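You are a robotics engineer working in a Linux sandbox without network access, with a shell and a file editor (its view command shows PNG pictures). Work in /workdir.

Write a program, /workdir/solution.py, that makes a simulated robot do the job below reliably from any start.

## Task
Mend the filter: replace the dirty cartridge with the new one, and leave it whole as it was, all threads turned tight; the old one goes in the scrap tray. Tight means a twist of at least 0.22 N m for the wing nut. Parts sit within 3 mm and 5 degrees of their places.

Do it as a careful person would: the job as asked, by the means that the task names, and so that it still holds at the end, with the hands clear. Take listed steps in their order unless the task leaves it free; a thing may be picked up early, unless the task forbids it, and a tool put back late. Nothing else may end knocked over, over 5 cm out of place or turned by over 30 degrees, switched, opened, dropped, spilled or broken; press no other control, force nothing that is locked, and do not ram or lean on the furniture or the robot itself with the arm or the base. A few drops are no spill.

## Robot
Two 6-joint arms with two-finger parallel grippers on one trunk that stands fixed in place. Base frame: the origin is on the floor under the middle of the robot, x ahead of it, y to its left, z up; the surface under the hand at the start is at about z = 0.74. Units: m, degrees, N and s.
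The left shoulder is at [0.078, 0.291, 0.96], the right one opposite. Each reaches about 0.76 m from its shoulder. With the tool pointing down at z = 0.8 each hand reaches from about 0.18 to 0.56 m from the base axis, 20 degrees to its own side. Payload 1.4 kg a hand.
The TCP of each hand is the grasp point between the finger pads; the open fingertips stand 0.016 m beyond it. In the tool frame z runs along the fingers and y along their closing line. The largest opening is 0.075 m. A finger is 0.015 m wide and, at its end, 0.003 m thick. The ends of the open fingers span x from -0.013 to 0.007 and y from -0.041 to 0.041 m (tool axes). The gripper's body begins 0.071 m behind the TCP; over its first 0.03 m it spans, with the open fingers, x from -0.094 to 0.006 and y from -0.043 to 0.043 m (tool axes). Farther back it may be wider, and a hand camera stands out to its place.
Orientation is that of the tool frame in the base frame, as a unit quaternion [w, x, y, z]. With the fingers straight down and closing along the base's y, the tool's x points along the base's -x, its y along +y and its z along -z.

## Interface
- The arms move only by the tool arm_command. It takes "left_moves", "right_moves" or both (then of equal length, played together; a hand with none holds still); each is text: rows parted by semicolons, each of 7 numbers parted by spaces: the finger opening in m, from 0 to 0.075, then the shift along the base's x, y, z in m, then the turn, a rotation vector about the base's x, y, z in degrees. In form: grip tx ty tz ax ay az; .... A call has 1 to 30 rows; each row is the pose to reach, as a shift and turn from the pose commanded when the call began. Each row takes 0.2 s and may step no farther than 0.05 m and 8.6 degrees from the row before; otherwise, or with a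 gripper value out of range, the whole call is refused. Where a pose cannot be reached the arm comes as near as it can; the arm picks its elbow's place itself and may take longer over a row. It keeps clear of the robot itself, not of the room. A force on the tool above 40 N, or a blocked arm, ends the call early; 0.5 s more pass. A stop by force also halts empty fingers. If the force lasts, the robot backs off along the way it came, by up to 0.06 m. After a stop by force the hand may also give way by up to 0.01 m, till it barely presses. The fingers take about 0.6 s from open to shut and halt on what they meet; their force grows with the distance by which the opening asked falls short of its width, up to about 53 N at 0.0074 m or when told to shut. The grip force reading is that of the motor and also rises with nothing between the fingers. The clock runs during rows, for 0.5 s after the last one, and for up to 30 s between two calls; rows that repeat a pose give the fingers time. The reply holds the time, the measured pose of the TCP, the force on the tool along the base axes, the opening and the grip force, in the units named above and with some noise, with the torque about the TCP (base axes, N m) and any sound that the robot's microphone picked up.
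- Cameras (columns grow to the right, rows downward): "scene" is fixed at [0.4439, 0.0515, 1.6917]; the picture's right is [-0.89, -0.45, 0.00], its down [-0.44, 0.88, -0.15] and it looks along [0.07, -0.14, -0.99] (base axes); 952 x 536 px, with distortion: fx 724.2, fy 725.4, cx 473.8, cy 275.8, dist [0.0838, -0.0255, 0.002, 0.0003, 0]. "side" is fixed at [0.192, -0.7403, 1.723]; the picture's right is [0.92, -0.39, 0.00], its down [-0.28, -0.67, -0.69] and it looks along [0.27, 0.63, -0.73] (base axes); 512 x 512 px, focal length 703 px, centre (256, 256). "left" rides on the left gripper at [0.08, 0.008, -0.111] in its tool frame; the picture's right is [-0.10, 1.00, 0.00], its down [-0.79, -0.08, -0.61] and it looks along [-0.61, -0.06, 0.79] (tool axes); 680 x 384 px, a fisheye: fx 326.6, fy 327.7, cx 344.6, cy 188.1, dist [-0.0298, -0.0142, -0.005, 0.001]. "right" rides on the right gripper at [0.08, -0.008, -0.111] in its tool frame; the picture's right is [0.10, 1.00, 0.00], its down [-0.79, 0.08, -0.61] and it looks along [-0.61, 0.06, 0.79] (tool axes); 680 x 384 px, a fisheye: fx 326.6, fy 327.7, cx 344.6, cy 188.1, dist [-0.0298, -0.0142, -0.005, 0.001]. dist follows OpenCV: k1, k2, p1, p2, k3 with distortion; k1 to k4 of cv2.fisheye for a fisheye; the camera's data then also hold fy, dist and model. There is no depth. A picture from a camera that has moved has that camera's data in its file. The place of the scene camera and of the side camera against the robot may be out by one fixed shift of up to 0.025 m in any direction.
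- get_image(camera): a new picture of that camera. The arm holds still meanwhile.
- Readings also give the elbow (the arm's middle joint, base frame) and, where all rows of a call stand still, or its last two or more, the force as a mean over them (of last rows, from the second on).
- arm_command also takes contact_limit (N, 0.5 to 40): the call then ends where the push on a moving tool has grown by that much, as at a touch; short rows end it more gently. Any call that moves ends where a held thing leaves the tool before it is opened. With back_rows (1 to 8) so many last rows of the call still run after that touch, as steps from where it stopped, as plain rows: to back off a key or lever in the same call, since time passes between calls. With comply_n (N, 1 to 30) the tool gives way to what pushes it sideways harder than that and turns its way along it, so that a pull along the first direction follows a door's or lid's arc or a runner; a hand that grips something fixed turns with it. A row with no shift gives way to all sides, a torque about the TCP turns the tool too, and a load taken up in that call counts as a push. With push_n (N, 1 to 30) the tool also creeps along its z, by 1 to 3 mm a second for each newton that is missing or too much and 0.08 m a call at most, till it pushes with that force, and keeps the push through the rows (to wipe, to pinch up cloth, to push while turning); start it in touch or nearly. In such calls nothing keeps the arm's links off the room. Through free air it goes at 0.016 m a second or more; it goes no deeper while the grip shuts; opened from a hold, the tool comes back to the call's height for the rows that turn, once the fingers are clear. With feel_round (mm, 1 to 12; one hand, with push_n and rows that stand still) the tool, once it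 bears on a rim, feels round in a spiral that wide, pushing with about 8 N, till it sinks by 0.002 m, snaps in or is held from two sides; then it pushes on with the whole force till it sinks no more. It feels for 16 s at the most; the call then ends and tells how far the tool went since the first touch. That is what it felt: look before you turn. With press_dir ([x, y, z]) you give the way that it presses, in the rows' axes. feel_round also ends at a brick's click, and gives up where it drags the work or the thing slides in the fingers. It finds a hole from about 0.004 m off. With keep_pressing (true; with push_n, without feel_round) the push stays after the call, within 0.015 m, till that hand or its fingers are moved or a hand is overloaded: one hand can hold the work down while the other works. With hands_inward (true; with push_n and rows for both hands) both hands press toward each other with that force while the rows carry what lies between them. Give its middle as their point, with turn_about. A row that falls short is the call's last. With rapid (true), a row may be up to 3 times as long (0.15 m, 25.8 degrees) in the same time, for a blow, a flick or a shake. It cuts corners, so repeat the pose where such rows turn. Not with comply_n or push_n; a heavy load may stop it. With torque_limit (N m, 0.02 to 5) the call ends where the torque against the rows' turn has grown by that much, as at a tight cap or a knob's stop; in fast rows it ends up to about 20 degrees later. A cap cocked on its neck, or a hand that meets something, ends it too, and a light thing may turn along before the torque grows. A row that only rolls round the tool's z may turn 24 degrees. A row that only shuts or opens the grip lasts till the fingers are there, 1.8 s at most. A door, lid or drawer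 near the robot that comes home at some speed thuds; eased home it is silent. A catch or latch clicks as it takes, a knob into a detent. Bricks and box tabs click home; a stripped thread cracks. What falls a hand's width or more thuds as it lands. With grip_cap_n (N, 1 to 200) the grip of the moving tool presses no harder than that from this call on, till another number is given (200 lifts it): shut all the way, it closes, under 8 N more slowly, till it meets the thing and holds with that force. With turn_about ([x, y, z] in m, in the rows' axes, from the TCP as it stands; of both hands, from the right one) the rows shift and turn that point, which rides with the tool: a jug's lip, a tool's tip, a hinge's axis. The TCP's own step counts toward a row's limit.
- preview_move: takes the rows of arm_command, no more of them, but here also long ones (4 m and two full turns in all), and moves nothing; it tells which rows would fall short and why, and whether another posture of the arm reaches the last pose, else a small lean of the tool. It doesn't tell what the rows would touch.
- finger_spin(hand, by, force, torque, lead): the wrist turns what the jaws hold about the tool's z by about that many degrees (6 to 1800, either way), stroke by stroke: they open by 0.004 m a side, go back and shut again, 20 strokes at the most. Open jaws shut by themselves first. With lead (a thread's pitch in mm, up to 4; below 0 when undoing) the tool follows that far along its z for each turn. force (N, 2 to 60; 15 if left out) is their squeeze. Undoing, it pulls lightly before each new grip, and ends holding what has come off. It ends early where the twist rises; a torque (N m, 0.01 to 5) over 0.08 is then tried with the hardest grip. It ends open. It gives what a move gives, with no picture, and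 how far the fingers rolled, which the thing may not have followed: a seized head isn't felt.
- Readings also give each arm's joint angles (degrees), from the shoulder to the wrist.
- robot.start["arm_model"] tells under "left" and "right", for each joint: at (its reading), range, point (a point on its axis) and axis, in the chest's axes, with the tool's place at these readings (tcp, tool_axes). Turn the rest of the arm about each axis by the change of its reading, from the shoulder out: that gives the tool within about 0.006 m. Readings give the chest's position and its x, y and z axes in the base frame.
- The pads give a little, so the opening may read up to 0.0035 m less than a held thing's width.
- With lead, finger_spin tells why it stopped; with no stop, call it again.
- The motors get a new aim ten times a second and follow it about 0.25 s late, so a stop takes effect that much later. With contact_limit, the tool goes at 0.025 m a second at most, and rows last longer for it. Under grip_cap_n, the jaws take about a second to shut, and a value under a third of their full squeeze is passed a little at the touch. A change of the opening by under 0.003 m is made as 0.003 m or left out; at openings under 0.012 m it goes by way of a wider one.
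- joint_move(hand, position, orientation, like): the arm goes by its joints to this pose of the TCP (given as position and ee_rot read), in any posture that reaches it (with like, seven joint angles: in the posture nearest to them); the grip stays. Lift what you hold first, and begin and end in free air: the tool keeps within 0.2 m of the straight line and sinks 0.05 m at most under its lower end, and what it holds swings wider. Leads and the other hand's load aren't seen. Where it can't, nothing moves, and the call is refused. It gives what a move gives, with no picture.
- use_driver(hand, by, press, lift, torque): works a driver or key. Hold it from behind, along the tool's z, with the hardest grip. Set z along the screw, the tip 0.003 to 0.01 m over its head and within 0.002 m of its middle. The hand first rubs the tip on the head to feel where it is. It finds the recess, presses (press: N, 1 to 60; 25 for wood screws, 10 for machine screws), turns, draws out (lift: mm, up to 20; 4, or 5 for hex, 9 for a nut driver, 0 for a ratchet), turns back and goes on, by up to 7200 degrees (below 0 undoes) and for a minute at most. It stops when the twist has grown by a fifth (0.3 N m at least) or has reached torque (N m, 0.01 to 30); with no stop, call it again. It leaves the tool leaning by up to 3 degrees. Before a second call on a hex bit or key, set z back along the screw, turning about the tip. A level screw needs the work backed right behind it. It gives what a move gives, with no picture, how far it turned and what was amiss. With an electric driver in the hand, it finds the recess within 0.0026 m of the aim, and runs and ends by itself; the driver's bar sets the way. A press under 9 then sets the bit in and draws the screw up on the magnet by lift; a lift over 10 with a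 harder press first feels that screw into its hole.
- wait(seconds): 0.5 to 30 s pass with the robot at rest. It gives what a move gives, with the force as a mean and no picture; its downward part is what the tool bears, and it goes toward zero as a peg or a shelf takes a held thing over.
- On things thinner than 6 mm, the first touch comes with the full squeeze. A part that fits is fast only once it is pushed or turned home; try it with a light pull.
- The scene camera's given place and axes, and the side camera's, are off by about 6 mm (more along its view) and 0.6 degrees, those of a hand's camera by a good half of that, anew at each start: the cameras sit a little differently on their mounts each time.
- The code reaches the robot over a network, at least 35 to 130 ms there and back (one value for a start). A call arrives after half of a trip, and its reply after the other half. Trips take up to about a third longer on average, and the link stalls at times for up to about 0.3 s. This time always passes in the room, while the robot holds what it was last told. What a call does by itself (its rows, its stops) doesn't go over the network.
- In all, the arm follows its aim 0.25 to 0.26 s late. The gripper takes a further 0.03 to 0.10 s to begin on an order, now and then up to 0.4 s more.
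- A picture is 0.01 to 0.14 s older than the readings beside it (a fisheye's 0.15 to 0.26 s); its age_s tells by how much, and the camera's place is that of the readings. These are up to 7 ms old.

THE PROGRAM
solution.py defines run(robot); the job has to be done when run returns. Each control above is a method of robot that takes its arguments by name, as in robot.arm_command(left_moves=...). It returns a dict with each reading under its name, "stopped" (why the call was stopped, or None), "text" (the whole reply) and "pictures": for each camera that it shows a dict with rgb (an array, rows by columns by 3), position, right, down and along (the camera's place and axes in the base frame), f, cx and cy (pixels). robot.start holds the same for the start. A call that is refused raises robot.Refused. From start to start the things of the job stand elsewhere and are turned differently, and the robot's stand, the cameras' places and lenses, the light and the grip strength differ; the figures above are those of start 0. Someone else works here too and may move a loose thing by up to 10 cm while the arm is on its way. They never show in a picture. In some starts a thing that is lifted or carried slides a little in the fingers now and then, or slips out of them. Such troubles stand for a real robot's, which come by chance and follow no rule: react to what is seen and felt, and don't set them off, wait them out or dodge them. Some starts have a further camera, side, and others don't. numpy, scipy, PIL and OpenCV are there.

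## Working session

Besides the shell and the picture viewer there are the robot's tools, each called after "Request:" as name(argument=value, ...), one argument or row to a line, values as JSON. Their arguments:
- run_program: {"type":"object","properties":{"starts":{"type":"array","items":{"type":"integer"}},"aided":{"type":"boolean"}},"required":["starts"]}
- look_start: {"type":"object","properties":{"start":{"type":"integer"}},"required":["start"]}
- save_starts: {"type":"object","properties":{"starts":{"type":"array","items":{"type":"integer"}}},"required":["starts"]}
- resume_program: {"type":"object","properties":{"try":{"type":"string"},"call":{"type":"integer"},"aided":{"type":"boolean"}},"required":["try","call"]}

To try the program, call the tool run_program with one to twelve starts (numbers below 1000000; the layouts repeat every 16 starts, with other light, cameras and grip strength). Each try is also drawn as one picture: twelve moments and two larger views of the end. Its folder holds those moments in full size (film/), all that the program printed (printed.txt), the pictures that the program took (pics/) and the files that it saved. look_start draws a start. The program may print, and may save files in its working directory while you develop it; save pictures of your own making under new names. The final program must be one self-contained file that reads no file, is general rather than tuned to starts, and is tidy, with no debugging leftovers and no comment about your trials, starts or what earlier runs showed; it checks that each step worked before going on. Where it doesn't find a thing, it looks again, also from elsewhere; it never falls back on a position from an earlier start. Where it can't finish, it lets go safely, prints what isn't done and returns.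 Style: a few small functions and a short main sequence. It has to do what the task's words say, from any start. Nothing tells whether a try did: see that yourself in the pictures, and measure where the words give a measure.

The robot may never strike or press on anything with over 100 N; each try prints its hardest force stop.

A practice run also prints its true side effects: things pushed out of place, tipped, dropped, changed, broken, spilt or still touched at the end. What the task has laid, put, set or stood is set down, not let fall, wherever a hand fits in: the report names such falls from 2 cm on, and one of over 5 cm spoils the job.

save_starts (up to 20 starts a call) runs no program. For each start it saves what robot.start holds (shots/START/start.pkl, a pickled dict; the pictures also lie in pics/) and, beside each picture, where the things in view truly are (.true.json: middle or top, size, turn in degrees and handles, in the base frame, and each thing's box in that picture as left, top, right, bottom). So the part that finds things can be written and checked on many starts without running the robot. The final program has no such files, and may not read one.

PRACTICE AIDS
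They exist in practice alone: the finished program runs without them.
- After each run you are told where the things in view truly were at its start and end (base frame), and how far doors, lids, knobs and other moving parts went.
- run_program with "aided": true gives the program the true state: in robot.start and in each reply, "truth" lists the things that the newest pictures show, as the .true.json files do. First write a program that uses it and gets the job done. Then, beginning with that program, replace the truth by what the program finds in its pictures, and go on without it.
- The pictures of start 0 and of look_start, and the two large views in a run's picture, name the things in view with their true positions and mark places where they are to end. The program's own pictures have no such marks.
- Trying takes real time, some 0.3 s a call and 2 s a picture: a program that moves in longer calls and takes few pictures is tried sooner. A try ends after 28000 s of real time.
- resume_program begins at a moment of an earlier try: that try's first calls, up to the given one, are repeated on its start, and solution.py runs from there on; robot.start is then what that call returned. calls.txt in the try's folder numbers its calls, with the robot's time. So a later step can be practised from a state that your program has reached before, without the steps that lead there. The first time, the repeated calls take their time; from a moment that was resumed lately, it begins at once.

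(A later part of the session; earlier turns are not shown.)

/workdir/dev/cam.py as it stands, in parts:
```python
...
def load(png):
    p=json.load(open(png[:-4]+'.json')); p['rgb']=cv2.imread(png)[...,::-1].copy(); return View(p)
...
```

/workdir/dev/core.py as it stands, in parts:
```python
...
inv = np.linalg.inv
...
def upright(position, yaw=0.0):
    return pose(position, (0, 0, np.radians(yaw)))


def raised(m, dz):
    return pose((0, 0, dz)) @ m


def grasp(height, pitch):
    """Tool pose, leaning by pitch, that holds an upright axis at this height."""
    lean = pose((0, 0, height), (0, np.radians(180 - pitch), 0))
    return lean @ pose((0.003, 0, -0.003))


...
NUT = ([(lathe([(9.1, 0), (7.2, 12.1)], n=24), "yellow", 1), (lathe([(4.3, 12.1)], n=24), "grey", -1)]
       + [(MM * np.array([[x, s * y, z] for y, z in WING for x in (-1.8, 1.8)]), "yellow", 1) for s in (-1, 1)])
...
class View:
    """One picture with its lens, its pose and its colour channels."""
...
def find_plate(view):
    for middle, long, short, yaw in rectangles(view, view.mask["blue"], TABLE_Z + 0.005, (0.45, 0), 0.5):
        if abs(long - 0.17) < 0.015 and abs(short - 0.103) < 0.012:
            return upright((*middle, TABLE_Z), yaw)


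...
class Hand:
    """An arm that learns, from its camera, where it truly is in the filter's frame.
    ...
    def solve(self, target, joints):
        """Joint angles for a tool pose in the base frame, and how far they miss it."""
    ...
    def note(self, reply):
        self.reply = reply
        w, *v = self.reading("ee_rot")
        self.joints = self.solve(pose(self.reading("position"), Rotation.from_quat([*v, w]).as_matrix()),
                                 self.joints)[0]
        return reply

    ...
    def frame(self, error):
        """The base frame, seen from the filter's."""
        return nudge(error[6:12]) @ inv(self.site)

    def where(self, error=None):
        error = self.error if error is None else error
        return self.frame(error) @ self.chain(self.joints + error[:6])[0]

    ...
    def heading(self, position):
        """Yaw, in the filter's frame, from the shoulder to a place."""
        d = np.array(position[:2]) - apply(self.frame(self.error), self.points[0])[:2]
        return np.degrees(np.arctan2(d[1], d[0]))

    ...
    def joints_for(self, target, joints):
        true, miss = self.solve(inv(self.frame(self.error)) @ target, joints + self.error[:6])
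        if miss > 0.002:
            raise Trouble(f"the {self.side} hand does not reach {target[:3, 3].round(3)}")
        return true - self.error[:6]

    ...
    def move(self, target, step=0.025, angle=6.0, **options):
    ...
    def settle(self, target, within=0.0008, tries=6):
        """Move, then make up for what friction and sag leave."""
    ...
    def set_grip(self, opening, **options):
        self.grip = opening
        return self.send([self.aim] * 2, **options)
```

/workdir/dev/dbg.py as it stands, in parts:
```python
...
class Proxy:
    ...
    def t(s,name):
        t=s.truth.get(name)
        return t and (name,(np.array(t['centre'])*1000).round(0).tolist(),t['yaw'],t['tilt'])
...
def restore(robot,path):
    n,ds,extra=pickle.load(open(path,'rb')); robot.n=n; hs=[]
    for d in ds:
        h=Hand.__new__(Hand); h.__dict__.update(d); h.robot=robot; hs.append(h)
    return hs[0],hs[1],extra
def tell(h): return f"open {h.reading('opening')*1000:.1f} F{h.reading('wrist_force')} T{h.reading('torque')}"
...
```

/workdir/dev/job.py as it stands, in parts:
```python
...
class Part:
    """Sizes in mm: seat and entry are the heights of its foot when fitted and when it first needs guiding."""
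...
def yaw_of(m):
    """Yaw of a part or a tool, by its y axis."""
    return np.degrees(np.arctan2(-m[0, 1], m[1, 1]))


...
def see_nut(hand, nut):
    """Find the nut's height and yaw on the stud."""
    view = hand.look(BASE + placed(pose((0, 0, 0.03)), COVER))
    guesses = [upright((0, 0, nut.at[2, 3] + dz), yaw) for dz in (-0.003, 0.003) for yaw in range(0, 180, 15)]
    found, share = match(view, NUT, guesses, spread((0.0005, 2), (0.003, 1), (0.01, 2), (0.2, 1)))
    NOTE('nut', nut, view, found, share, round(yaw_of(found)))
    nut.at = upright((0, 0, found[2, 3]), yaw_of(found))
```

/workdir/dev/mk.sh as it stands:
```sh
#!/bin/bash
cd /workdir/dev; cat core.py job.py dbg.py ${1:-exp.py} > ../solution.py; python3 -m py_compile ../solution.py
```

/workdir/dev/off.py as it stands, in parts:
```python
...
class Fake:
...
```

```bash
cd /workdir; grep " tip " runs/012_start0/printed.txt | tail -15; grep CHECK runs/012_start0/printed.txt; cat > /tmp/rng.py <<'E'
exec(open('/workdir/dev/off.py').read())
for k in (0,3,5,9):
  r=Fake(k)
  for side in('left','right'):
    h=Hand(r,side); 
    sc=View(r.start['pictures']['scene']); p=find_plate(sc)
    h.site=p if p is not None else upright((0.5,0.05,0.74))
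    y0=h.heading((0,0))
    if k==0: print(np.degrees(h.range).round())
    for pitch in (15,22,30,38):
        ok=[]
        for sgn in (1,-1):
            q=h.joints
            for d in range(0,130,2):
                T=inv(h.frame(h.error))@upright((0,0,0.111),y0+sgn*d)@grasp(0.018,pitch)
                q,m=h.solve(T,q)
                marg=np.degrees(np.minimum(q-h.range[:,0],h.range[:,1]-q))
                if m>0.001 or marg.min()<3: break
            ok.append((sgn*d,int(marg.argmin())))
        print(k,side,h.site[:3,3].round(3),round(yaw_of(h.site)),'heading',round(y0),'pitch',pitch,ok)
E
python3 /tmp/rng.py
```

```text
25 tip False -66 -92 open 17.0 F[ 3.3 -1.7  1.2] T[0.08 0.07 0.03] ('wing nut', [500.0, 50.0, 861.0], 112.0, 0)
26 tip True 21 -92 open 38.9 F[ 2.2 -1.5  1.6] T[0.02 0.08 0.  ] ('wing nut', [500.0, 50.0, 861.0], 111.0, 0)
27 tip True 6 -92 open 38.9 F[-10.    7.1   0.3] T[-0.17 -0.05  0.05] ('wing nut', [500.0, 50.0, 861.0], 94.0, 0)
28 tip True 4 -92 open 38.5 F[-2.7  2.7 -0.7] T[-0.08 -0.1   0.  ] ('wing nut', [500.0, 50.0, 861.0], 93.0, 0)
29 tip True 3 -92 open 38.5 F[-1.1 -0.1 -0.4] T[-0.01 -0.01 -0.03] ('wing nut', [500.0, 50.0, 861.0], 92.0, 0)
30 tip True 3 -92 open 38.5 F[ 2.1 -1.7  1. ] T[ 0.02  0.06 -0.06] ('wing nut', [500.0, 50.0, 861.0], 91.0, 0)
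31 tip True 3 -92 open 38.5 F[ 1.1 -0.1  0.1] T[ 0.01  0.06 -0.02] ('wing nut', [500.0, 50.0, 861.0], 91.0, 0)
32 tip True 3 -92 open 38.5 F[-3.   2.5  0.8] T[-0.17 -0.05 -0.03] ('wing nut', [500.0, 50.0, 861.0], 91.0, 0)
33 tip True 3 -92 open 38.9 F[-3.3  1.3 -0.8] T[-0.13 -0.06 -0.01] ('wing nut', [500.0, 50.0, 861.0], 91.0, 0)
34 tip True 4 -92 open 38.9 F[-1.2  1.5 -0.8] T[0.03 0.11 0.04] ('wing nut', [500.0, 50.0, 861.0], 92.0, 0)
35 tip True 3 -92 open 38.9 F[0.2 0.4 1.4] T[ 0.    0.03 -0.02] ('wing nut', [500.0, 50.0, 861.0], 92.0, 0)
36 tip True 2 -92 open 38.5 F[ 0.1 -0.5  0.5] T[ 0.09  0.08 -0.02] ('wing nut', [500.0, 50.0, 861.0], 90.0, 0)
37 tip True 5 -92 open 38.9 F[-1.5  1.4 -0.1] T[-0.04 -0.09 -0.01] ('wing nut', [500.0, 50.0, 861.0], 94.0, 0)
38 tip True 5 -92 open 38.9 F[ 1.8 -0.6  1.3] T[ 0.05  0.04 -0.04] ('wing nut', [500.0, 50.0, 861.0], 93.0, 0)
39 tip True 7 -92 open 38.5 F[-2.4  2.7 -0.5] T[-0.06 -0.02  0.01] ('wing nut', [500.0, 50.0, 861.0], 95.0, 0)
CHECKPOINT k0 call 694
CHECKPOINT k4 call 721
CHECKPOINT k8 call 750
CHECKPOINT k12 call 782
CHECKPOINT k16 call 812
CHECKPOINT k20 call 861
CHECKPOINT k24 call 952
CHECKPOINT k28 call 1041
CHECKPOINT k32 call 1144
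CHECKPOINT k36 call 1248
[[-148.  173.]
 [ -88.  118.]
 [   2.  175.]
 [ -88.   88.]
 [   2.  178.]
 [-118.  118.]]
0 left [0.51 0.06 0.74] 0 heading -29 pitch 15 [(88, 3), (-88, 3)]
0 left [0.51 0.06 0.74] 0 heading -29 pitch 22 [(88, 3), (-88, 3)]
0 left [0.51 0.06 0.74] 0 heading -29 pitch 30 [(86, 3), (-86, 3)]
0 left [0.51 0.06 0.74] 0 heading -29 pitch 38 [(86, 3), (-86, 3)]
[[-148.  173.]
 [ -88.  118.]
 [   2.  175.]
 [ -88.   88.]
 [   2.  178.]
 [-118.  118.]]
0 right [0.51 0.06 0.74] 0 heading 39 pitch 15 [(0, 3), (0, 3)]
0 right [0.51 0.06 0.74] 0 heading 39 pitch 22 [(0, 2), (0, 2)]
0 right [0.51 0.06 0.74] 0 heading 39 pitch 30 [(50, 3), (-50, 2)]
0 right [0.51 0.06 0.74] 0 heading 39 pitch 38 [(62, 2), (-62, 2)]
3 left [0.49 0.09 0.74] 0 heading -26 pitch 15 [(114, 5), (-114, 5)]
3 left [0.49 0.09 0.74] 0 heading -26 pitch 22 [(104, 3), (-104, 3)]
3 left [0.49 0.09 0.74] 0 heading -26 pitch 30 [(96, 3), (-96, 3)]
3 left [0.49 0.09 0.74] 0 heading -26 pitch 38 [(92, 3), (-92, 3)]
3 right [0.49 0.09 0.74] 0 heading 42 pitch 15 [(0, 3), (0, 3)]
3 right [0.49 0.09 0.74] 0 heading 42 pitch 22 [(0, 3), (0, 3)]
3 right [0.49 0.09 0.74] 0 heading 42 pitch 30 [(42, 2), (-42, 2)]
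3 right [0.49 0.09 0.74] 0 heading 42 pitch 38 [(56, 2), (-56, 2)]
5 left [0.51 0.06 0.74] 1 heading -29 pitch 15 [(82, 3), (-82, 3)]
5 left [0.51 0.06 0.74] 1 heading -29 pitch 22 [(84, 3), (-84, 3)]
5 left [0.51 0.06 0.74] 1 heading -29 pitch 30 [(86, 3), (-86, 3)]
5 left [0.51 0.06 0.74] 1 heading -29 pitch 38 [(84, 3), (-84, 3)]
5 right [0.51 0.06 0.74] 1 heading 38 pitch 15 [(0, 3), (0, 3)]
5 right [0.51 0.06 0.74] 1 heading 38 pitch 22 [(0, 2), (0, 2)]
5 right [0.51 0.06 0.74] 1 heading 38 pitch 30 [(44, 2), (-44, 2)]
5 right [0.51 0.06 0.74] 1 heading 38 pitch 38 [(58, 2), (-58, 2)]
9 left [0.5  0.04 0.74] 0 heading -31 pitch 15 [(84, 3), (-84, 3)]
9 left [0.5  0.04 0.74] 0 heading -31 pitch 22 [(86, 3), (-86, 3)]
9 left [0.5  0.04 0.74] 0 heading -31 pitch 30 [(86, 3), (-86, 3)]
9 left [0.5  0.04 0.74] 0 heading -31 pitch 38 [(86, 3), (-86, 3)]
9 right [0.5  0.04 0.74] 0 heading 38 pitch 15 [(0, 3), (0, 3)]
9 right [0.5  0.04 0.74] 0 heading 38 pitch 22 [(40, 2), (-40, 2)]
9 right [0.5  0.04 0.74] 0 heading 38 pitch 30 [(62, 2), (-62, 3)]
9 right [0.5  0.04 0.74] 0 heading 38 pitch 38 [(68, 3), (-68, 3)]
```

```bash
cd /workdir; cat > /tmp/rng2.py <<'E'
exec(open('/workdir/dev/off.py').read())
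import __main__
n,ds,extra=pickle.load(open('/workdir/runs/012_start0/ck_k28.pkl','rb'))
h=Hand.__new__(Hand); h.__dict__.update(ds[0])
print(np.degrees(h.error[:6]), h.error[6:9]*1000, h.site[:3,3])
y0=h.heading((0,0)); print(y0)
for pitch in (22,28):
  for sgn in (1,-1):
    q=h.joints
    for d in range(0,100,10):
        q=h.joints_for(upright((0,0,0.111),y0+sgn*d)@grasp(0.018,pitch),q)
        print(pitch,sgn*d,np.degrees(q).round())
E
python3 /tmp/rng2.py; head -40 runs/007_start0/printed.txt; grep -n "tip" runs/007_start0/printed.txt | head -40
```

```text
[0.63 0.99 0.52 4.67 0.26 1.87] [32.73 12.44  5.4 ] [0.51 0.06 0.74]
-30.98209626521977
22 0 [31. 39. 75. 38. 89. -2.]
22 10 [31. 40. 75. 38. 93.  8.]
22 20 [32. 40. 74. 40. 97. 18.]
22 30 [ 32.  41.  72.  42. 101.  28.]
22 40 [ 33.  43.  70.  46. 104.  38.]
22 50 [ 33.  44.  66.  50. 107.  48.]
22 60 [ 33.  46.  62.  55. 109.  59.]
22 70 [ 34.  49.  58.  61. 110.  70.]
22 80 [ 34.  52.  52.  68. 111.  80.]
22 90 [ 34.  56.  45.  75. 111.  91.]
22 0 [31. 39. 75. 38. 89. -2.]
22 -10 [ 30.  40.  75.  38.  85. -12.]
22 -20 [ 30.  40.  74.  40.  82. -21.]
22 -30 [ 29.  41.  72.  42.  78. -32.]
22 -40 [ 29.  43.  70.  46.  75. -42.]
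22 -50 [ 29.  44.  66.  50.  72. -52.]
22 -60 [ 28.  46.  62.  55.  70. -63.]
22 -70 [ 28.  49.  58.  61.  68. -73.]
22 -80 [ 28.  52.  52.  68.  68. -84.]
22 -90 [ 28.  56.  45.  75.  68. -95.]
28 0 [31. 34. 86. 27. 89. -2.]
28 10 [32. 34. 85. 27. 95.  8.]
28 20 [33. 35. 84. 29. 99. 18.]
28 30 [ 34.  36.  81.  33. 104.  28.]
28 40 [ 34.  38.  78.  37. 108.  38.]
28 50 [ 35.  41.  74.  43. 112.  49.]
28 60 [ 35.  44.  68.  50. 114.  60.]
28 70 [ 36.  47.  62.  58. 116.  71.]
28 80 [ 36.  52.  54.  67. 117.  82.]
28 90 [ 36.  57.  44.  76. 117.  94.]
28 0 [31. 34. 86. 27. 89. -2.]
28 -10 [ 30.  34.  85.  27.  84. -12.]
28 -20 [ 29.  35.  84.  29.  79. -21.]
28 -30 [ 28.  36.  82.  33.  75. -31.]
28 -40 [ 27.  38.  78.  37.  71. -42.]
28 -50 [ 27.  41.  74.  43.  67. -53.]
28 -60 [ 26.  44.  68.  50.  64. -64.]
28 -70 [ 26.  47.  62.  58.  63. -75.]
28 -80 [ 26.  52.  54.  67.  62. -86.]
28 -90 [ 26.  57.  44.  77.  62. -98.]
0 nut 1.2 110.6 [0.19 0.29] 65 tip False y -89 ('wing nut', [500.0, 50.0, 861.0], -90.0, 0)
CHECKPOINT n0 call 10
  grip 0.0174 pull 0.7 open 15.2 F[-1.8  0.9 -2.7] T[ 0.01  0.01 -0.02]
1 nut 67.2 111.0 [-0.26  0.06] 49 tip False y -39 ('wing nut', [500.0, 50.0, 861.0], -21.0, 0)
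  grip 0.0155 pull 1.0 open 15.2 F[-3.   2.2 -3.3] T[-0.03 -0.11 -0.03]
2 nut 135.5 111.0 [0.08 0.16] 74 tip True y -44 ('wing nut', [500.0, 50.0, 861.0], 46.0, 0)
  grip 0.0389 pull 0.4 open 38.9 F[-6.3  3.9 -2.6] T[ 0.06 -0.08  0.  ]
3 nut 26.1 111.0 [ 0.14 -0.03] 69 tip False y -64 ('wing nut', [500.0, 50.0, 862.0], 116.0, 0)
  grip 0.0178 pull 0.7 open 17.8 F[-3.4  2.7 -1.9] T[-0.13 -0.1  -0.01]
4 nut 115.6 111.3 [ 0.02 -0.12] 48 tip True y -64 ('wing nut', [500.0, 50.0, 862.0], -154.0, 0)
  grip 0.0389 pull 0.7 open 38.9 F[-3.8  3.5 -2.5] T[ 0.04  0.03 -0.02]
5 nut 73.4 111.8 [ 0.05 -0.11] 28 tip False y -39 ('wing nut', [500.0, 50.0, 862.0], -65.0, 0)
  grip 0.0152 pull 0.7 open 15.2 F[-10.8   8.3  -2.5] T[-0.06 -0.07 -0.08]
6 nut 88.7 112.0 [ 0.13 -0.08] 74 tip True y -91 ('wing nut', [500.0, 50.0, 863.0], -1.0, 0)
  grip 0.0389 pull 0.5 open 38.9 F[-0.9  1.5 -3.8] T[-0.06  0.06 -0.04]
7 nut -1.4 112.7 [-0.22 -0.03] 44 tip False y -91 ('wing nut', [500.0, 50.0, 863.0], 89.0, 0)
  grip 0.0174 pull 0.6 open 16.6 F[-6.3  3.8 -2.3] T[ 0.   -0.1  -0.01]
8 nut 87.7 112.9 [-0.28 -0.02] 65 tip True y -92 ('wing nut', [500.0, 50.0, 863.0], 178.0, 0)
CHECKPOINT n8 call 83
  grip 0.0389 pull 0.5 open 38.9 F[-3.3  3.  -4.1] T[-0.03  0.01 -0.05]
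9 nut -4.9 113.1 [-0.21 -0.02] 55 tip False y -95 ('wing nut', [500.0, 50.0, 863.0], -92.0, 0)
  grip 0.017 pull 1.2 open 16.3 F[-1.2 -0.5 -2.3] T[-0.01 -0.06 -0.01]
10 nut 86.1 113.6 [-0.15  0.09] 69 tip True y -94 ('wing nut', [500.0, 50.0, 864.0], -4.0, 0)
  grip 0.0385 pull 0.0 open 38.1 F[-2.5  2.3 -3.8] T[-0.13 -0.03 -0.03]
11 nut 173.5 113.7 [-0.2   0.06] 57 tip False y -96 ('wing nut', [500.0, 50.0, 864.0], 86.0, 0)
  grip 0.0174 pull 1.3 open 16.6 F[-3.   0.8 -2.4] T[-0.02 -0.08 -0.03]
12 nut 84.6 114.3 [-0.18  0.18] 69 tip True y -95 ('wing nut', [500.0, 50.0, 864.0], 175.0, 0)
  grip 0.0385 pull 0.3 open 38.5 F[-2.8  2.4 -1.5] T[-0.13 -0.05 -0.08]
13 nut 172.2 114.5 [-0.13  0.02] 56 tip False y -98 ('wing nut', [500.0, 50.0, 865.0], -95.0, 0)
  grip 0.0174 pull 2.8 open 15.9 F[-3.7  1.8 -2.8] T[-0.05 -0.04 -0.05]
14 nut 83.8 115.0 [-0.15  0.18] 71 tip True y -96 ('wing nut', [500.0, 50.0, 865.0], -6.0, 0)
  grip 0.0389 pull 0.4 open 38.9 F[-1.5  0.2 -2.5] T[-0.04 -0.02  0.02]
15 nut 171.6 114.9 [-0.13  0.02] 59 tip False y -98 ('wing nut', [500.0, 50.0, 865.0], 84.0, 0)
  grip 0.0166 pull 3.0 open 15.2 F[-2.3  1.4 -2. ] T[-0.07 -0.08 -0.03]
16 nut 82.6 115.6 [-0.17  0.08] 68 tip True y -97 ('wing nut', [500.0, 50.0, 866.0], 174.0, 0)
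CHECKPOINT n16 call 156
  grip 0.0389 pull 0.6 open 38.9 F[ 2.9 -1.  -3.1] T[-0.06  0.06 -0.09]
17 nut 170.7 115.8 [-0.3   0.06] 62 tip True y -39 ('wing nut', [500.0, 50.0, 866.0], -97.0, 0)
  grip 0.0166 pull 0.5 open 16.6 F[-2.7  2.4 -1.9] T[-0.04 -0.03 -0.03]
18 nut 91.4 116.1 [ 0.12 -0.04] 87 tip True y -89 ('wing nut', [500.0, 50.0, 866.0], 2.0, 0)
1:0 nut 1.2 110.6 [0.19 0.29] 65 tip False y -89 ('wing nut', [500.0, 50.0, 861.0], -90.0, 0)
4:1 nut 67.2 111.0 [-0.26  0.06] 49 tip False y -39 ('wing nut', [500.0, 50.0, 861.0], -21.0, 0)
6:2 nut 135.5 111.0 [0.08 0.16] 74 tip True y -44 ('wing nut', [500.0, 50.0, 861.0], 46.0, 0)
8:3 nut 26.1 111.0 [ 0.14 -0.03] 69 tip False y -64 ('wing nut', [500.0, 50.0, 862.0], 116.0, 0)
10:4 nut 115.6 111.3 [ 0.02 -0.12] 48 tip True y -64 ('wing nut', [500.0, 50.0, 862.0], -154.0, 0)
12:5 nut 73.4 111.8 [ 0.05 -0.11] 28 tip False y -39 ('wing nut', [500.0, 50.0, 862.0], -65.0, 0)
14:6 nut 88.7 112.0 [ 0.13 -0.08] 74 tip True y -91 ('wing nut', [500.0, 50.0, 863.0], -1.0, 0)
16:7 nut -1.4 112.7 [-0.22 -0.03] 44 tip False y -91 ('wing nut', [500.0, 50.0, 863.0], 89.0, 0)
18:8 nut 87.7 112.9 [-0.28 -0.02] 65 tip True y -92 ('wing nut', [500.0, 50.0, 863.0], 178.0, 0)
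21:9 nut -4.9 113.1 [-0.21 -0.02] 55 tip False y -95 ('wing nut', [500.0, 50.0, 863.0], -92.0, 0)
23:10 nut 86.1 113.6 [-0.15  0.09] 69 tip True y -94 ('wing nut', [500.0, 50.0, 864.0], -4.0, 0)
25:11 nut 173.5 113.7 [-0.2   0.06] 57 tip False y -96 ('wing nut', [500.0, 50.0, 864.0], 86.0, 0)
27:12 nut 84.6 114.3 [-0.18  0.18] 69 tip True y -95 ('wing nut', [500.0, 50.0, 864.0], 175.0, 0)
29:13 nut 172.2 114.5 [-0.13  0.02] 56 tip False y -98 ('wing nut', [500.0, 50.0, 865.0], -95.0, 0)
31:14 nut 83.8 115.0 [-0.15  0.18] 71 tip True y -96 ('wing nut', [500.0, 50.0, 865.0], -6.0, 0)
33:15 nut 171.6 114.9 [-0.13  0.02] 59 tip False y -98 ('wing nut', [500.0, 50.0, 865.0], 84.0, 0)
35:16 nut 82.6 115.6 [-0.17  0.08] 68 tip True y -97 ('wing nut', [500.0, 50.0, 866.0], 174.0, 0)
38:17 nut 170.7 115.8 [-0.3   0.06] 62 tip True y -39 ('wing nut', [500.0, 50.0, 866.0], -97.0, 0)
40:18 nut 91.4 116.1 [ 0.12 -0.04] 87 tip True y -89 ('wing nut', [500.0, 50.0, 866.0], 2.0, 0)
42:19 nut 1.2 116.5 [-0.28 -0.02] 57 tip False y -89 ('wing nut', [500.0, 50.0, 867.0], 91.0, 0)
44:20 nut 71.7 116.8 [-0.16  0.  ] 52 tip False y -39 ('wing nut', [500.0, 50.0, 867.0], 163.0, 0)
46:21 nut 138.4 117.1 [ 0.17 -0.07] 80 tip True y -42 ('wing nut', [500.0, 50.0, 867.0], -132.0, 0)
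48:22 nut 26.4 117.0 [0.14 0.03] 71 tip False y -64 ('wing nut', [500.0, 50.0, 867.0], -65.0, 0)
50:23 nut 93.6 117.4 [-0.03 -0.04] 47 tip True y -86 ('wing nut', [500.0, 50.0, 868.0], 4.0, 0)
52:24 nut 0.2 117.8 [-0.14 -0.01] 50 tip False y -90 ('wing nut', [500.0, 50.0, 868.0], 94.0, 0)
55:25 nut 93.6 118.2 [-0.07 -0.02] 69 tip True y -86 ('wing nut', [500.0, 50.0, 868.0], -176.0, 0)
57:26 nut 1.1 118.3 [-0.07  0.01] 46 tip False y -89 ('wing nut', [500.0, 50.0, 868.0], -87.0, 0)
59:27 nut 92.6 118.2 [-0.2   0.08] 68 tip True y -87 ('wing nut', [500.0, 50.0, 869.0], 3.0, 0)
```

```bash
cd /workdir/dev; cat > exp.py <<'E'
def main(robot):
    L,R,ex=restore(robot,'/workdir/runs/012_start0/ck_k24.pkl')
    nut=Part('wing nut',NUT,38.8,20,19,111,126,22,range(0,180,30)); nut.at=ex['at']
    y0=L.heading((0,0))
    def G(y,tip): return upright(nut.at[:3,3],y)@grasp(0.0175 if tip else 0.020,22)
    def stroke(lead,limit,angle,cap):
        yaw=yaw_of(nut.at); start=y0+70-((y0+70-yaw-lead)%180); tip=lead<45
        L.move(raised(G(start,tip),0.002),angle=8); see_nut(L,nut)
        yaw=yaw_of(nut.at); start+=(yaw+lead-start+90)%180-90
        L.settle(G(start,tip),within=0.0015,tries=2); L.set_grip(0,grip_cap_n=cap)
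        print('gripped at',round(start),round(yaw_of(L.where()),1),tell(L),robot.t('wing nut'))
        end=y0-70 if limit<0.2 else start-(25 if tip else 50)
        st=L.move(G(end,tip),angle=angle,torque_limit=limit)
        print('  ended',round(yaw_of(L.where()),1),'of',round(end),st,tell(L))
        L.note(robot.wait(seconds=0.5)); print('  wait',round(yaw_of(L.where()),1),tell(L))
        L.set_grip(0.06); L.move(raised(L.where(),0.002)); see_nut(L,nut); print('  now',robot.t('wing nut'))
    stroke(90,0.12,4,40)
    stroke(0,0.12,4,40)
    stroke(0,0.2,2,200)
    stroke(0,0.3,2,200)
    for lim in (0.3,0.35,0.4,0.5,0.6,0.8,1.0,1.2): stroke(10,lim,2,200)
E
./mk.sh
```

```text
(no output)
```

Request:
resume_program(
  try="runs/012_start0",
  call=952,
  aided=true,
)

```text
start 0: the program ran to its end; ended at 1486 s after 124 calls; force stops 0; side effects: none; picture: runs/013_start0/film.png
truly, at the start (base frame, m): new cartridge middle [0.562, 0.168, 0.762], turned -121.0 degrees; finned filter cover middle [0.5, 0.05, 0.81], turned -90.0 degrees; wing nut middle [0.5, 0.05, 0.861], turned -90.0 degrees; scrap top [0.55, -0.18, 0.744], turned -90.0 degrees; front sprocket middle [0.28, 0.17, 0.748], turned -78.0 degrees; smallest silver gear middle [0.34, 0.29, 0.749], turned -94.0 degrees; scrap tray middle [0.55, -0.18, 0.756], turned -90.0 degrees
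truly, at the end (base frame, m): finned filter cover middle [0.5, 0.05, 0.81], turned -90.0 degrees; wing nut middle [0.5, 0.05, 0.861], turned 79.0 degrees; dirty cartridge middle [0.543, -0.18, 0.766], turned -114.0 degrees; scrap top [0.55, -0.18, 0.744], turned -90.0 degrees; scrap tray middle [0.55, -0.18, 0.756], turned -90.0 degrees; front sprocket middle [0.28, 0.17, 0.748], turned -78.0 degrees; leaflet middle [0.798, 0.068, 0.873], turned -76.0 degrees; smallest silver gear middle [0.34, 0.29, 0.749], turned -94.0 degrees
ow 7 (left hand): the torque grew by the amount asked; the commanded pose is now the measured one']
  ended -2.6 of -21 stopped in row 7 (left hand): the torque grew by the amount asked; the commanded pose is now the measured one open 38.5 F[-1.5  1.6  0.2] T[ 0.09 -0.01 -0.15]
  wait -2.7 open 38.5 F[-0.5  1.3 -0.3] T[ 0.02 -0.02 -0.1 ]
  [1034] nut wing nut [  0.54   0.07 111.14] share 0.40 marks 0.39 err [0.55 0.07 0.14] tilt 0.1/0 174
  now ('wing nut', [500.0, 50.0, 861.0], 84.0, 0)
  [1036] nut wing nut [  0.58  -0.   110.92] share 0.38 marks 0.39 err [ 0.59  0.04 -0.08] tilt 0.3/0 173
gripped at 3 2.7 open 38.5 F[ 2.4 -0.8  1.4] T[-0.05  0.01 -0.01] ('wing nut', [500.0, 50.0, 861.0], 84.0, 0)
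  ended -19.0 of -22 None open 38.1 F[ 1.8 -2.5  0.9] T[0.04 0.06 0.4 ]
  wait -19.2 open 38.1 F[ 2.5 -2.5  0.5] T[0.04 0.07 0.41]
  [1044] nut wing nut [  0.55   0.07 111.06] share 0.40 marks 0.39 err [0.55 0.04 0.06] tilt 0.2/0 173
  now ('wing nut', [500.0, 50.0, 861.0], 82.0, 0)
  [1046] nut wing nut [  0.45  -0.04 111.05] share 0.42 marks 0.40 err [ 0.46 -0.    0.05] tilt 0.2/0 170
gripped at 0 -0.1 open 38.5 F[0.  0.6 0.4] T[-0.07  0.03  0.01] ('wing nut', [500.0, 50.0, 861.0], 82.0, 0)
  ended -22.0 of -25 None open 38.1 F[ 2.9 -2.4  0.8] T[ 0.06 -0.07  0.3 ]
  wait -22.0 open 38.1 F[ 2.3 -1.6  0.9] T[0.11 0.09 0.32]
  [1055] nut wing nut [  0.53  -0.05 110.86] share 0.40 marks 0.37 err [ 0.52 -0.08 -0.14] tilt 0.2/0 173
  now ('wing nut', [500.0, 50.0, 861.0], 81.0, 0)
  [1057] nut wing nut [  0.57  -0.05 111.13] share 0.42 marks 0.38 err [ 0.59 -0.02  0.13] tilt 0.2/0 170
gripped at 0 -0.1 open 38.5 F[-1.2  0.6  0.5] T[-0.09 -0.07  0.02] ('wing nut', [500.0, 50.0, 861.0], 81.0, 0)
  ended -21.7 of -25 None open 38.1 F[ 2.1 -2.3  0.9] T[ 0.04 -0.02  0.37]
  wait -21.9 open 38.1 F[ 1.9 -1.3  0.6] T[0.04 0.05 0.36]
  [1065] nut wing nut [  0.55   0.03 111.08] share 0.40 marks 0.38 err [ 0.56 -0.    0.08] tilt 0.2/0 172
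  now ('wing nut', [500.0, 50.0, 861.0], 80.0, 0)
  [1067] nut wing nut [  0.47   0.03 111.17] share 0.40 marks 0.39 err [0.48 0.08 0.17] tilt 0.3/0 168
gripped at -2 -2.3 open 38.5 F[ 1.2 -1.   0.6] T[0.05 0.05 0.  ] ('wing nut', [500.0, 50.0, 861.0], 80.0, 0)
  ended -24.3 of -27 None open 38.1 F[ 2.6 -2.4  0.8] T[0.1  0.06 0.34]
  wait -24.3 open 37.7 F[ 3.8 -2.4  1.1] T[0.03 0.07 0.33]
  [1076] nut wing nut [  0.48   0.04 111.06] share 0.39 marks 0.39 err [0.48 0.01 0.06] tilt 0.2/0 171
  now ('wing nut', [500.0, 50.0, 861.0], 79.0, 0)
```

```bash
cd /workdir; grep -v "^     #" runs/013_start0/printed.txt | cut -c1-200 | head -50; grep -i -E "sound|crack|click" runs/013_start0/printed.txt | head
```

```text
  [954] nut wing nut [  0.34   0.13 111.12] share 0.26 marks 0.38 err [0.33 0.15 0.12] tilt 0.1/0 83
gripped at -7 -7.0 open 16.6 F[-0.9  0.5  0.7] T[-0.02 -0.01 -0.01] ('wing nut', [500.0, 50.0, 861.0], 176.0, 0)
  ended -97.9 of -101 stopped in row 24 (left hand): the torque grew by the amount asked; the commanded pose is now the measured one open 14.4 F[ 4.3 -2.   1.5] T[ 0.1  -0.01 -0.06]
  wait -97.9 open 14.4 F[ 4.4 -2.1  1.9] T[-0.02 -0.04  0.  ]
  [963] nut wing nut [  0.65  -0.08 110.52] share 0.30 marks 0.26 err [ 0.71 -0.11 -0.48] tilt 0.4/0 13
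  now ('wing nut', [500.0, 50.0, 861.0], 103.0, 0)
  [965] nut wing nut [  0.59  -0.22 110.92] share 0.43 marks 0.39 err [ 0.61 -0.27 -0.08] tilt 0.3/0 14
gripped at 14 14.7 open 38.5 F[-5.6  4.2 -0.6] T[ 0.07 -0.01  0.09] ('wing nut', [500.0, 50.0, 861.0], 103.0, 0)
  ended 12.1 of -101 stopped in row 3 (left hand): the torque grew by the amount asked; the commanded pose is now the measured one open 38.5 F[-3.2  3.1 -2.7] T[ 0.17  0.02 -0.19]
  wait 12.1 open 38.5 F[-2.6  2.1 -1.6] T[ 0.   -0.04 -0.1 ]
  [972] nut wing nut [  0.56  -0.11 111.08] share 0.38 marks 0.40 err [ 0.57 -0.12  0.08] tilt 0.1/0 10
  now ('wing nut', [500.0, 50.0, 861.0], 100.0, 0)
  [974] nut wing nut [  0.4   -0.15 111.18] share 0.40 marks 0.39 err [ 0.4  -0.16  0.18] tilt 0.0/0 -170
gripped at 10 10.4 open 38.5 F[-1.5  0.9  0.6] T[0.13 0.   0.05] ('wing nut', [500.0, 50.0, 861.0], 100.0, 0)
  ended 6.9 of -15 stopped in row 4 (left hand): the torque grew by the amount asked; the commanded pose is now the measured one open 38.5 F[-2.2  2.3 -1. ] T[ 0.08 -0.03 -0.07]
  wait 6.9 open 38.5 F[-1.1  1.1 -1.5] T[ 0.02 -0.03  0.  ]
  [982] nut wing nut [  0.48  -0.1  111.17] share 0.41 marks 0.39 err [ 0.5  -0.12  0.17] tilt 0.2/0 7
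  now ('wing nut', [500.0, 50.0, 861.0], 97.0, 0)
  [984] nut wing nut [  0.5   -0.19 111.02] share 0.41 marks 0.38 err [ 0.5  -0.2   0.02] tilt 0.0/0 -173
gripped at 7 7.6 open 38.5 F[ 0.6 -0.5  0.5] T[0.01 0.03 0.02] ('wing nut', [500.0, 50.0, 861.0], 97.0, 0)
  ended 2.3 of -18 stopped in row 5 (left hand): the torque grew by the amount asked; the commanded pose is now the measured one open 38.5 F[-2.7  0.9 -1.2] T[ 0.03 -0.07 -0.01]
  wait 2.3 open 38.5 F[-1.3  0.7 -0.8] T[ 0.03 -0.07  0.04]
  [993] nut wing nut [  0.41  -0.07 111.14] share 0.44 marks 0.42 err [ 0.42 -0.11  0.14] tilt 0.2/0 3
  now ('wing nut', [500.0, 50.0, 861.0], 91.0, 0)
  [995] nut wing nut [  0.35  -0.12 111.36] share 0.36 marks 0.38 err [ 0.37 -0.11  0.36] tilt 0.1/0 0
gripped at 10 9.4 open 38.5 F[-2.4  1.9  0.4] T[-0.02 -0.08 -0.02] ('wing nut', [500.0, 50.0, 861.0], 91.0, 0)
  ended 8.7 of -15 stopped in row 3 (left hand): the torque grew by the amount asked; the commanded pose is now the measured one open 38.5 F[-3.3  2.2 -1.7] T[ 0.05 -0.04 -0.06]
  wait 8.6 open 38.5 F[-1.4  2.  -0.8] T[ 0.01 -0.01 -0.06]
  [1004] nut wing nut [  0.46  -0.06 111.2 ] share 0.38 marks 0.39 err [ 0.47 -0.07  0.2 ] tilt 0.1/0 1
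  now ('wing nut', [500.0, 50.0, 861.0], 91.0, 0)
  [1006] nut wing nut [  0.52  -0.09 111.08] share 0.38 marks 0.38 err [ 0.53 -0.07  0.08] tilt 0.1/0 0
gripped at 10 9.9 open 38.5 F[ 0.6 -1.2 -0.4] T[0.03 0.05 0.04] ('wing nut', [500.0, 50.0, 861.0], 91.0, 0)
  ended 5.5 of -15 stopped in row 5 (left hand): the torque grew by the amount asked; the commanded pose is now the measured one open 38.5 F[-0.8  0.  -0.1] T[-0.05 -0.02 -0.07]
  wait 5.5 open 38.5 F[-0.8  1.2  0.3] T[-0.01  0.02 -0.08]
  [1014] nut wing nut [  0.51   0.01 111.09] share 0.36 marks 0.41 err [0.52 0.05 0.09] tilt 0.2/0 176
  now ('wing nut', [500.0, 50.0, 861.0], 87.0, 0)
  [1016] nut wing nut [  0.42  -0.04 111.17] share 0.39 marks 0.38 err [ 0.44 -0.01  0.17] tilt 0.2/0 176
gripped at 6 5.4 open 38.5 F[-7.2  5.   0.2] T[-0.1  -0.12  0.14] ('wing nut', [500.0, 50.0, 861.0], 87.0, 0)
  ended 3.2 of -19 stopped in row 4 (left hand): the torque grew by the amount asked; the commanded pose is now the measured one open 38.5 F[-0.2  0.   0. ] T[-0.01 -0.08 -0.05]
  wait 3.1 open 38.5 F[-0.2  0.  -0.6] T[ 0.01 -0.06 -0.03]
  [1025] nut wing nut [  0.37   0.02 111.14] share 0.40 marks 0.41 err [0.39 0.07 0.14] tilt 0.3/0 173
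  now ('wing nut', [500.0, 50.0, 861.0], 85.0, 0)
  [1027] nut wing nut [  0.44  -0.02 111.23] share 0.39 marks 0.41 err [ 0.45 -0.    0.23] tilt 0.1/0 174
gripped at 4 3.9 open 38.5 F[ 1.3 -1.3  0.5] T[ 0.06  0.06 -0.01] ('wing nut', [500.0, 50.0, 861.0], 85.0, 0)
  ended -2.6 of -21 stopped in row 7 (left hand): the torque grew by the amount asked; the commanded pose is now the measured one open 38.5 F[-1.5  1.6  0.2] T[ 0.09 -0.01 -0.15]
  wait -2.7 open 38.5 F[-0.5  1.3 -0.3] T[ 0.02 -0.02 -0.1 ]
  [1034] nut wing nut [  0.54   0.07 111.14] share 0.40 marks 0.39 err [0.55 0.07 0.14] tilt 0.1/0 174
  now ('wing nut', [500.0, 50.0, 861.0], 84.0, 0)
  [1036] nut wing nut [  0.58  -0.   110.92] share 0.38 marks 0.39 err [ 0.59  0.04 -0.08] tilt 0.3/0 173
gripped at 3 2.7 open 38.5 F[ 2.4 -0.8  1.4] T[-0.05  0.01 -0.01] ('wing nut', [500.0, 50.0, 861.0], 84.0, 0)
```

```bash
cd /workdir; python3 - <<'E'
import cv2,glob,numpy as np
ims=[]
for k in range(20):
    f=glob.glob(f'shots/{k}/pics/*scene.png')[0]; im=cv2.resize(cv2.imread(f),(476,268),interpolation=cv2.INTER_AREA); cv2.putText(im,str(k),(3,16),0,0.6,(0,255,255),2); ims.append(im)
cv2.imwrite('/tmp/m.png',np.vstack([np.hstack(ims[i:i+4]) for i in range(0,20,4)]))
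E
```

```text
(no output)
```

View /tmp/m.png

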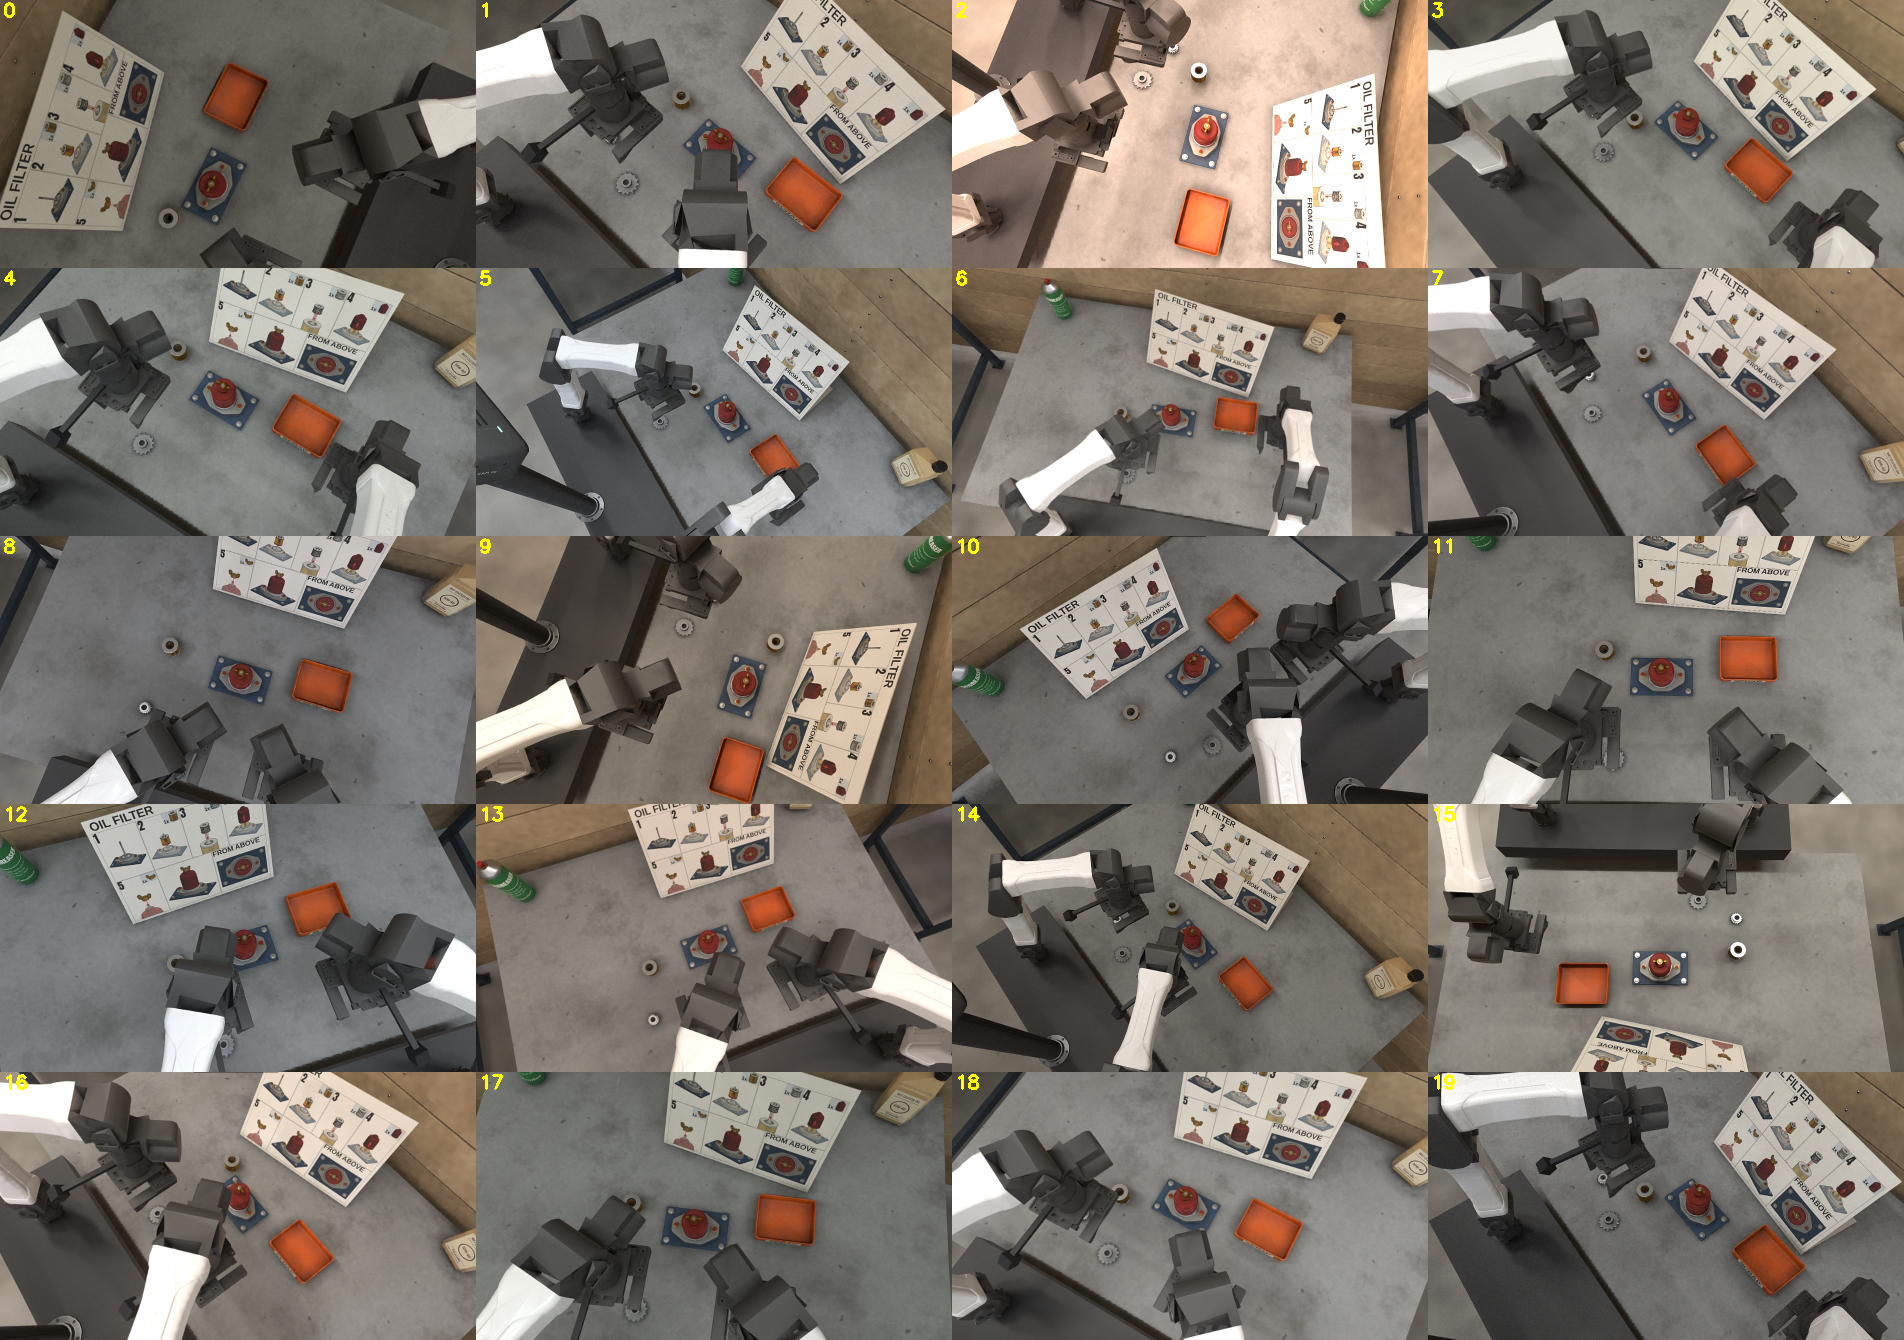

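```bash
cd /workdir; ls runs/010_start0/*.jpg | xargs -n1 basename | tr '\n' ' '; cat runs/010_start0/printed.txt | tail -40; python3 - <<'E'
import pickle
for r in ('009','010','011'):
    import glob
    log=pickle.load(open(glob.glob(f'/workdir/runs/{r}*')[0]+'/log.pkl','rb'))
    print(r,[e['tag'] for e in log])
E
```

```text
d001_pre.jpg d002_springgrip.jpg d003_springup.jpg d004_springlow.jpg d005_springdown.jpg d006_springdown.jpg d007_springdown.jpg d008_springdown.jpg d009_survey.jpg d010_rcal.jpg d011_rcal.jpg d012_rcal.jpg d013_rcal.jpg d014_rcal.jpg d015_rpre.jpg d016_dirtygrip.jpg d017_dirtyup.jpg d018_overtray.jpg d019_intray.jpg d020_bare.jpg d021_bare.jpg springdown support 453.89271573194003
('filter spring', [402.0, 4.0, 749.0], -100.0, 0)
survey support 313.4133729647092
heading 38.67546876979001
None
rcal support 268.8986844638715
[-0.08  0.1   0.08  1.69 -0.01  0.29] [ 7.99 -1.04 -5.43] [38.77 30.04 71.17 53.63 90.31  0.45]
None
rcal support 324.0606769882537
[-0.01  0.06  0.15  1.81  0.11  1.02] [ 8.99  0.47 -1.16] [38.88 26.16 88.65 28.83 89.87 -0.43]
None
rcal support 270.994048915336
[-0.05  0.03  0.26  1.9   0.11  1.45] [10.69  2.48 -0.35] [ 46.11  37.63  70.31  40.65 110.1   30.79]
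None
rcal support 221.71479199923849
[-0.02 -0.01  0.33  2.    0.23  1.5 ] [10.67  3.72 -0.46] [ 32.61  36.56  72.21  39.24  70.76 -31.84]
None
rcal support 272.0626453298318
[-0.1  -0.11  0.31  2.24  0.04  1.48] [12.63  2.67 -1.21] [38.99 31.76 91.08 15.26 89.89 -1.16]
CHECKPOINT spring call 378
rpre support 321.42344407400844
dirty open 45.9 F[-4.8 -4.1  0. ] T[ 0.05 -0.08  0.06]
dirtygrip support 261.90593020312707
0.08 [0.34 1.42 3.69] open 45.9 F[ 1.3  0.8 -1.7] T[ 0.03 -0.04  0.03]
0.1 [0.48 0.51 1.72] open 45.9 F[ 8.7  5.8 -1. ] T[-0.08  0.1   0.  ]
0.12 [-0.64  0.68  2.64] open 45.9 F[ 0.7 -0.2 -1.3] T[ 0.03 -0.05  0.04]
0.145 [0.47 0.6  1.25] open 45.9 F[ 1.4  0.9 -0.9] T[ 0.01 -0.02  0.02]
0.175 [0.43 1.2  1.48] open 45.9 F[-3.7 -3.5 -2.8] T[-0.02 -0.04 -0.03]
dirtyup support 68.76106840167292
('dirty cartridge', [498.0, 48.0, 907.0], -90.0, 1)
overtray support 167.77972567216102
0.04 [ 1.51  0.06 -1.76] open 45.9 F[-0.2 -0.1  0.4] T[-0.02 -0.01  0.02]
0.036 [ 1.73  0.75 -0.18] open 45.9 F[-0.1 -0.2  0.1] T[ 0.    0.   -0.01]
0.033 [ 1.98 -0.12 -0.08] open 45.9 F[-0.5  0.1 -0.4] T[0.   0.02 0.03]
0.03 [ 1.46 -0.52 -2.17] open 45.9 F[0.6 0.1 1.3] T[ 0.    0.02 -0.02]
intray support 344.4224724271217
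('dirty cartridge', [543.0, -180.0, 766.0], -114.0, 0)
bare support 420.2529484294861
bare support 381.6977262079492
CHECKPOINT bare call 420
009 ['coverdown', 'inside', 'inside', 'inside', 'inside', 'inside']
010 ['pre', 'springgrip', 'springup', 'springlow', 'springdown', 'springdown', 'springdown', 'springdown', 'survey', 'rcal', 'rcal', 'rcal', 'rcal', 'rcal', 'rpre', 'dirtygrip', 'dirtyup', 'overtray', 'intray', 'bare', 'bare']
011 ['spot', 'spot', 'hold', 'hold', 'hold', 'hold', 'spot', 'spot', 'hold', 'hold', 'hold', 'spot', 'spot', 'hold', 'hold', 'hold', 'hold', 'spot', 'spot', 'hold', 'hold', 'hold']
```

```bash
cd /workdir; python3 - <<'E'
import pickle,glob,cv2,numpy as np
log=pickle.load(open('/workdir/runs/010_start0/log.pkl','rb'))
ims=[cv2.resize(log[i]['pic']['rgb'][...,::-1],None,fx=1.3,fy=1.3) for i in (8,10,14,16,17,18)]
cv2.imwrite('/tmp/m.png',np.vstack([np.hstack(ims[i:i+2]) for i in range(0,6,2)]))
E
```

```text
(no output)
```

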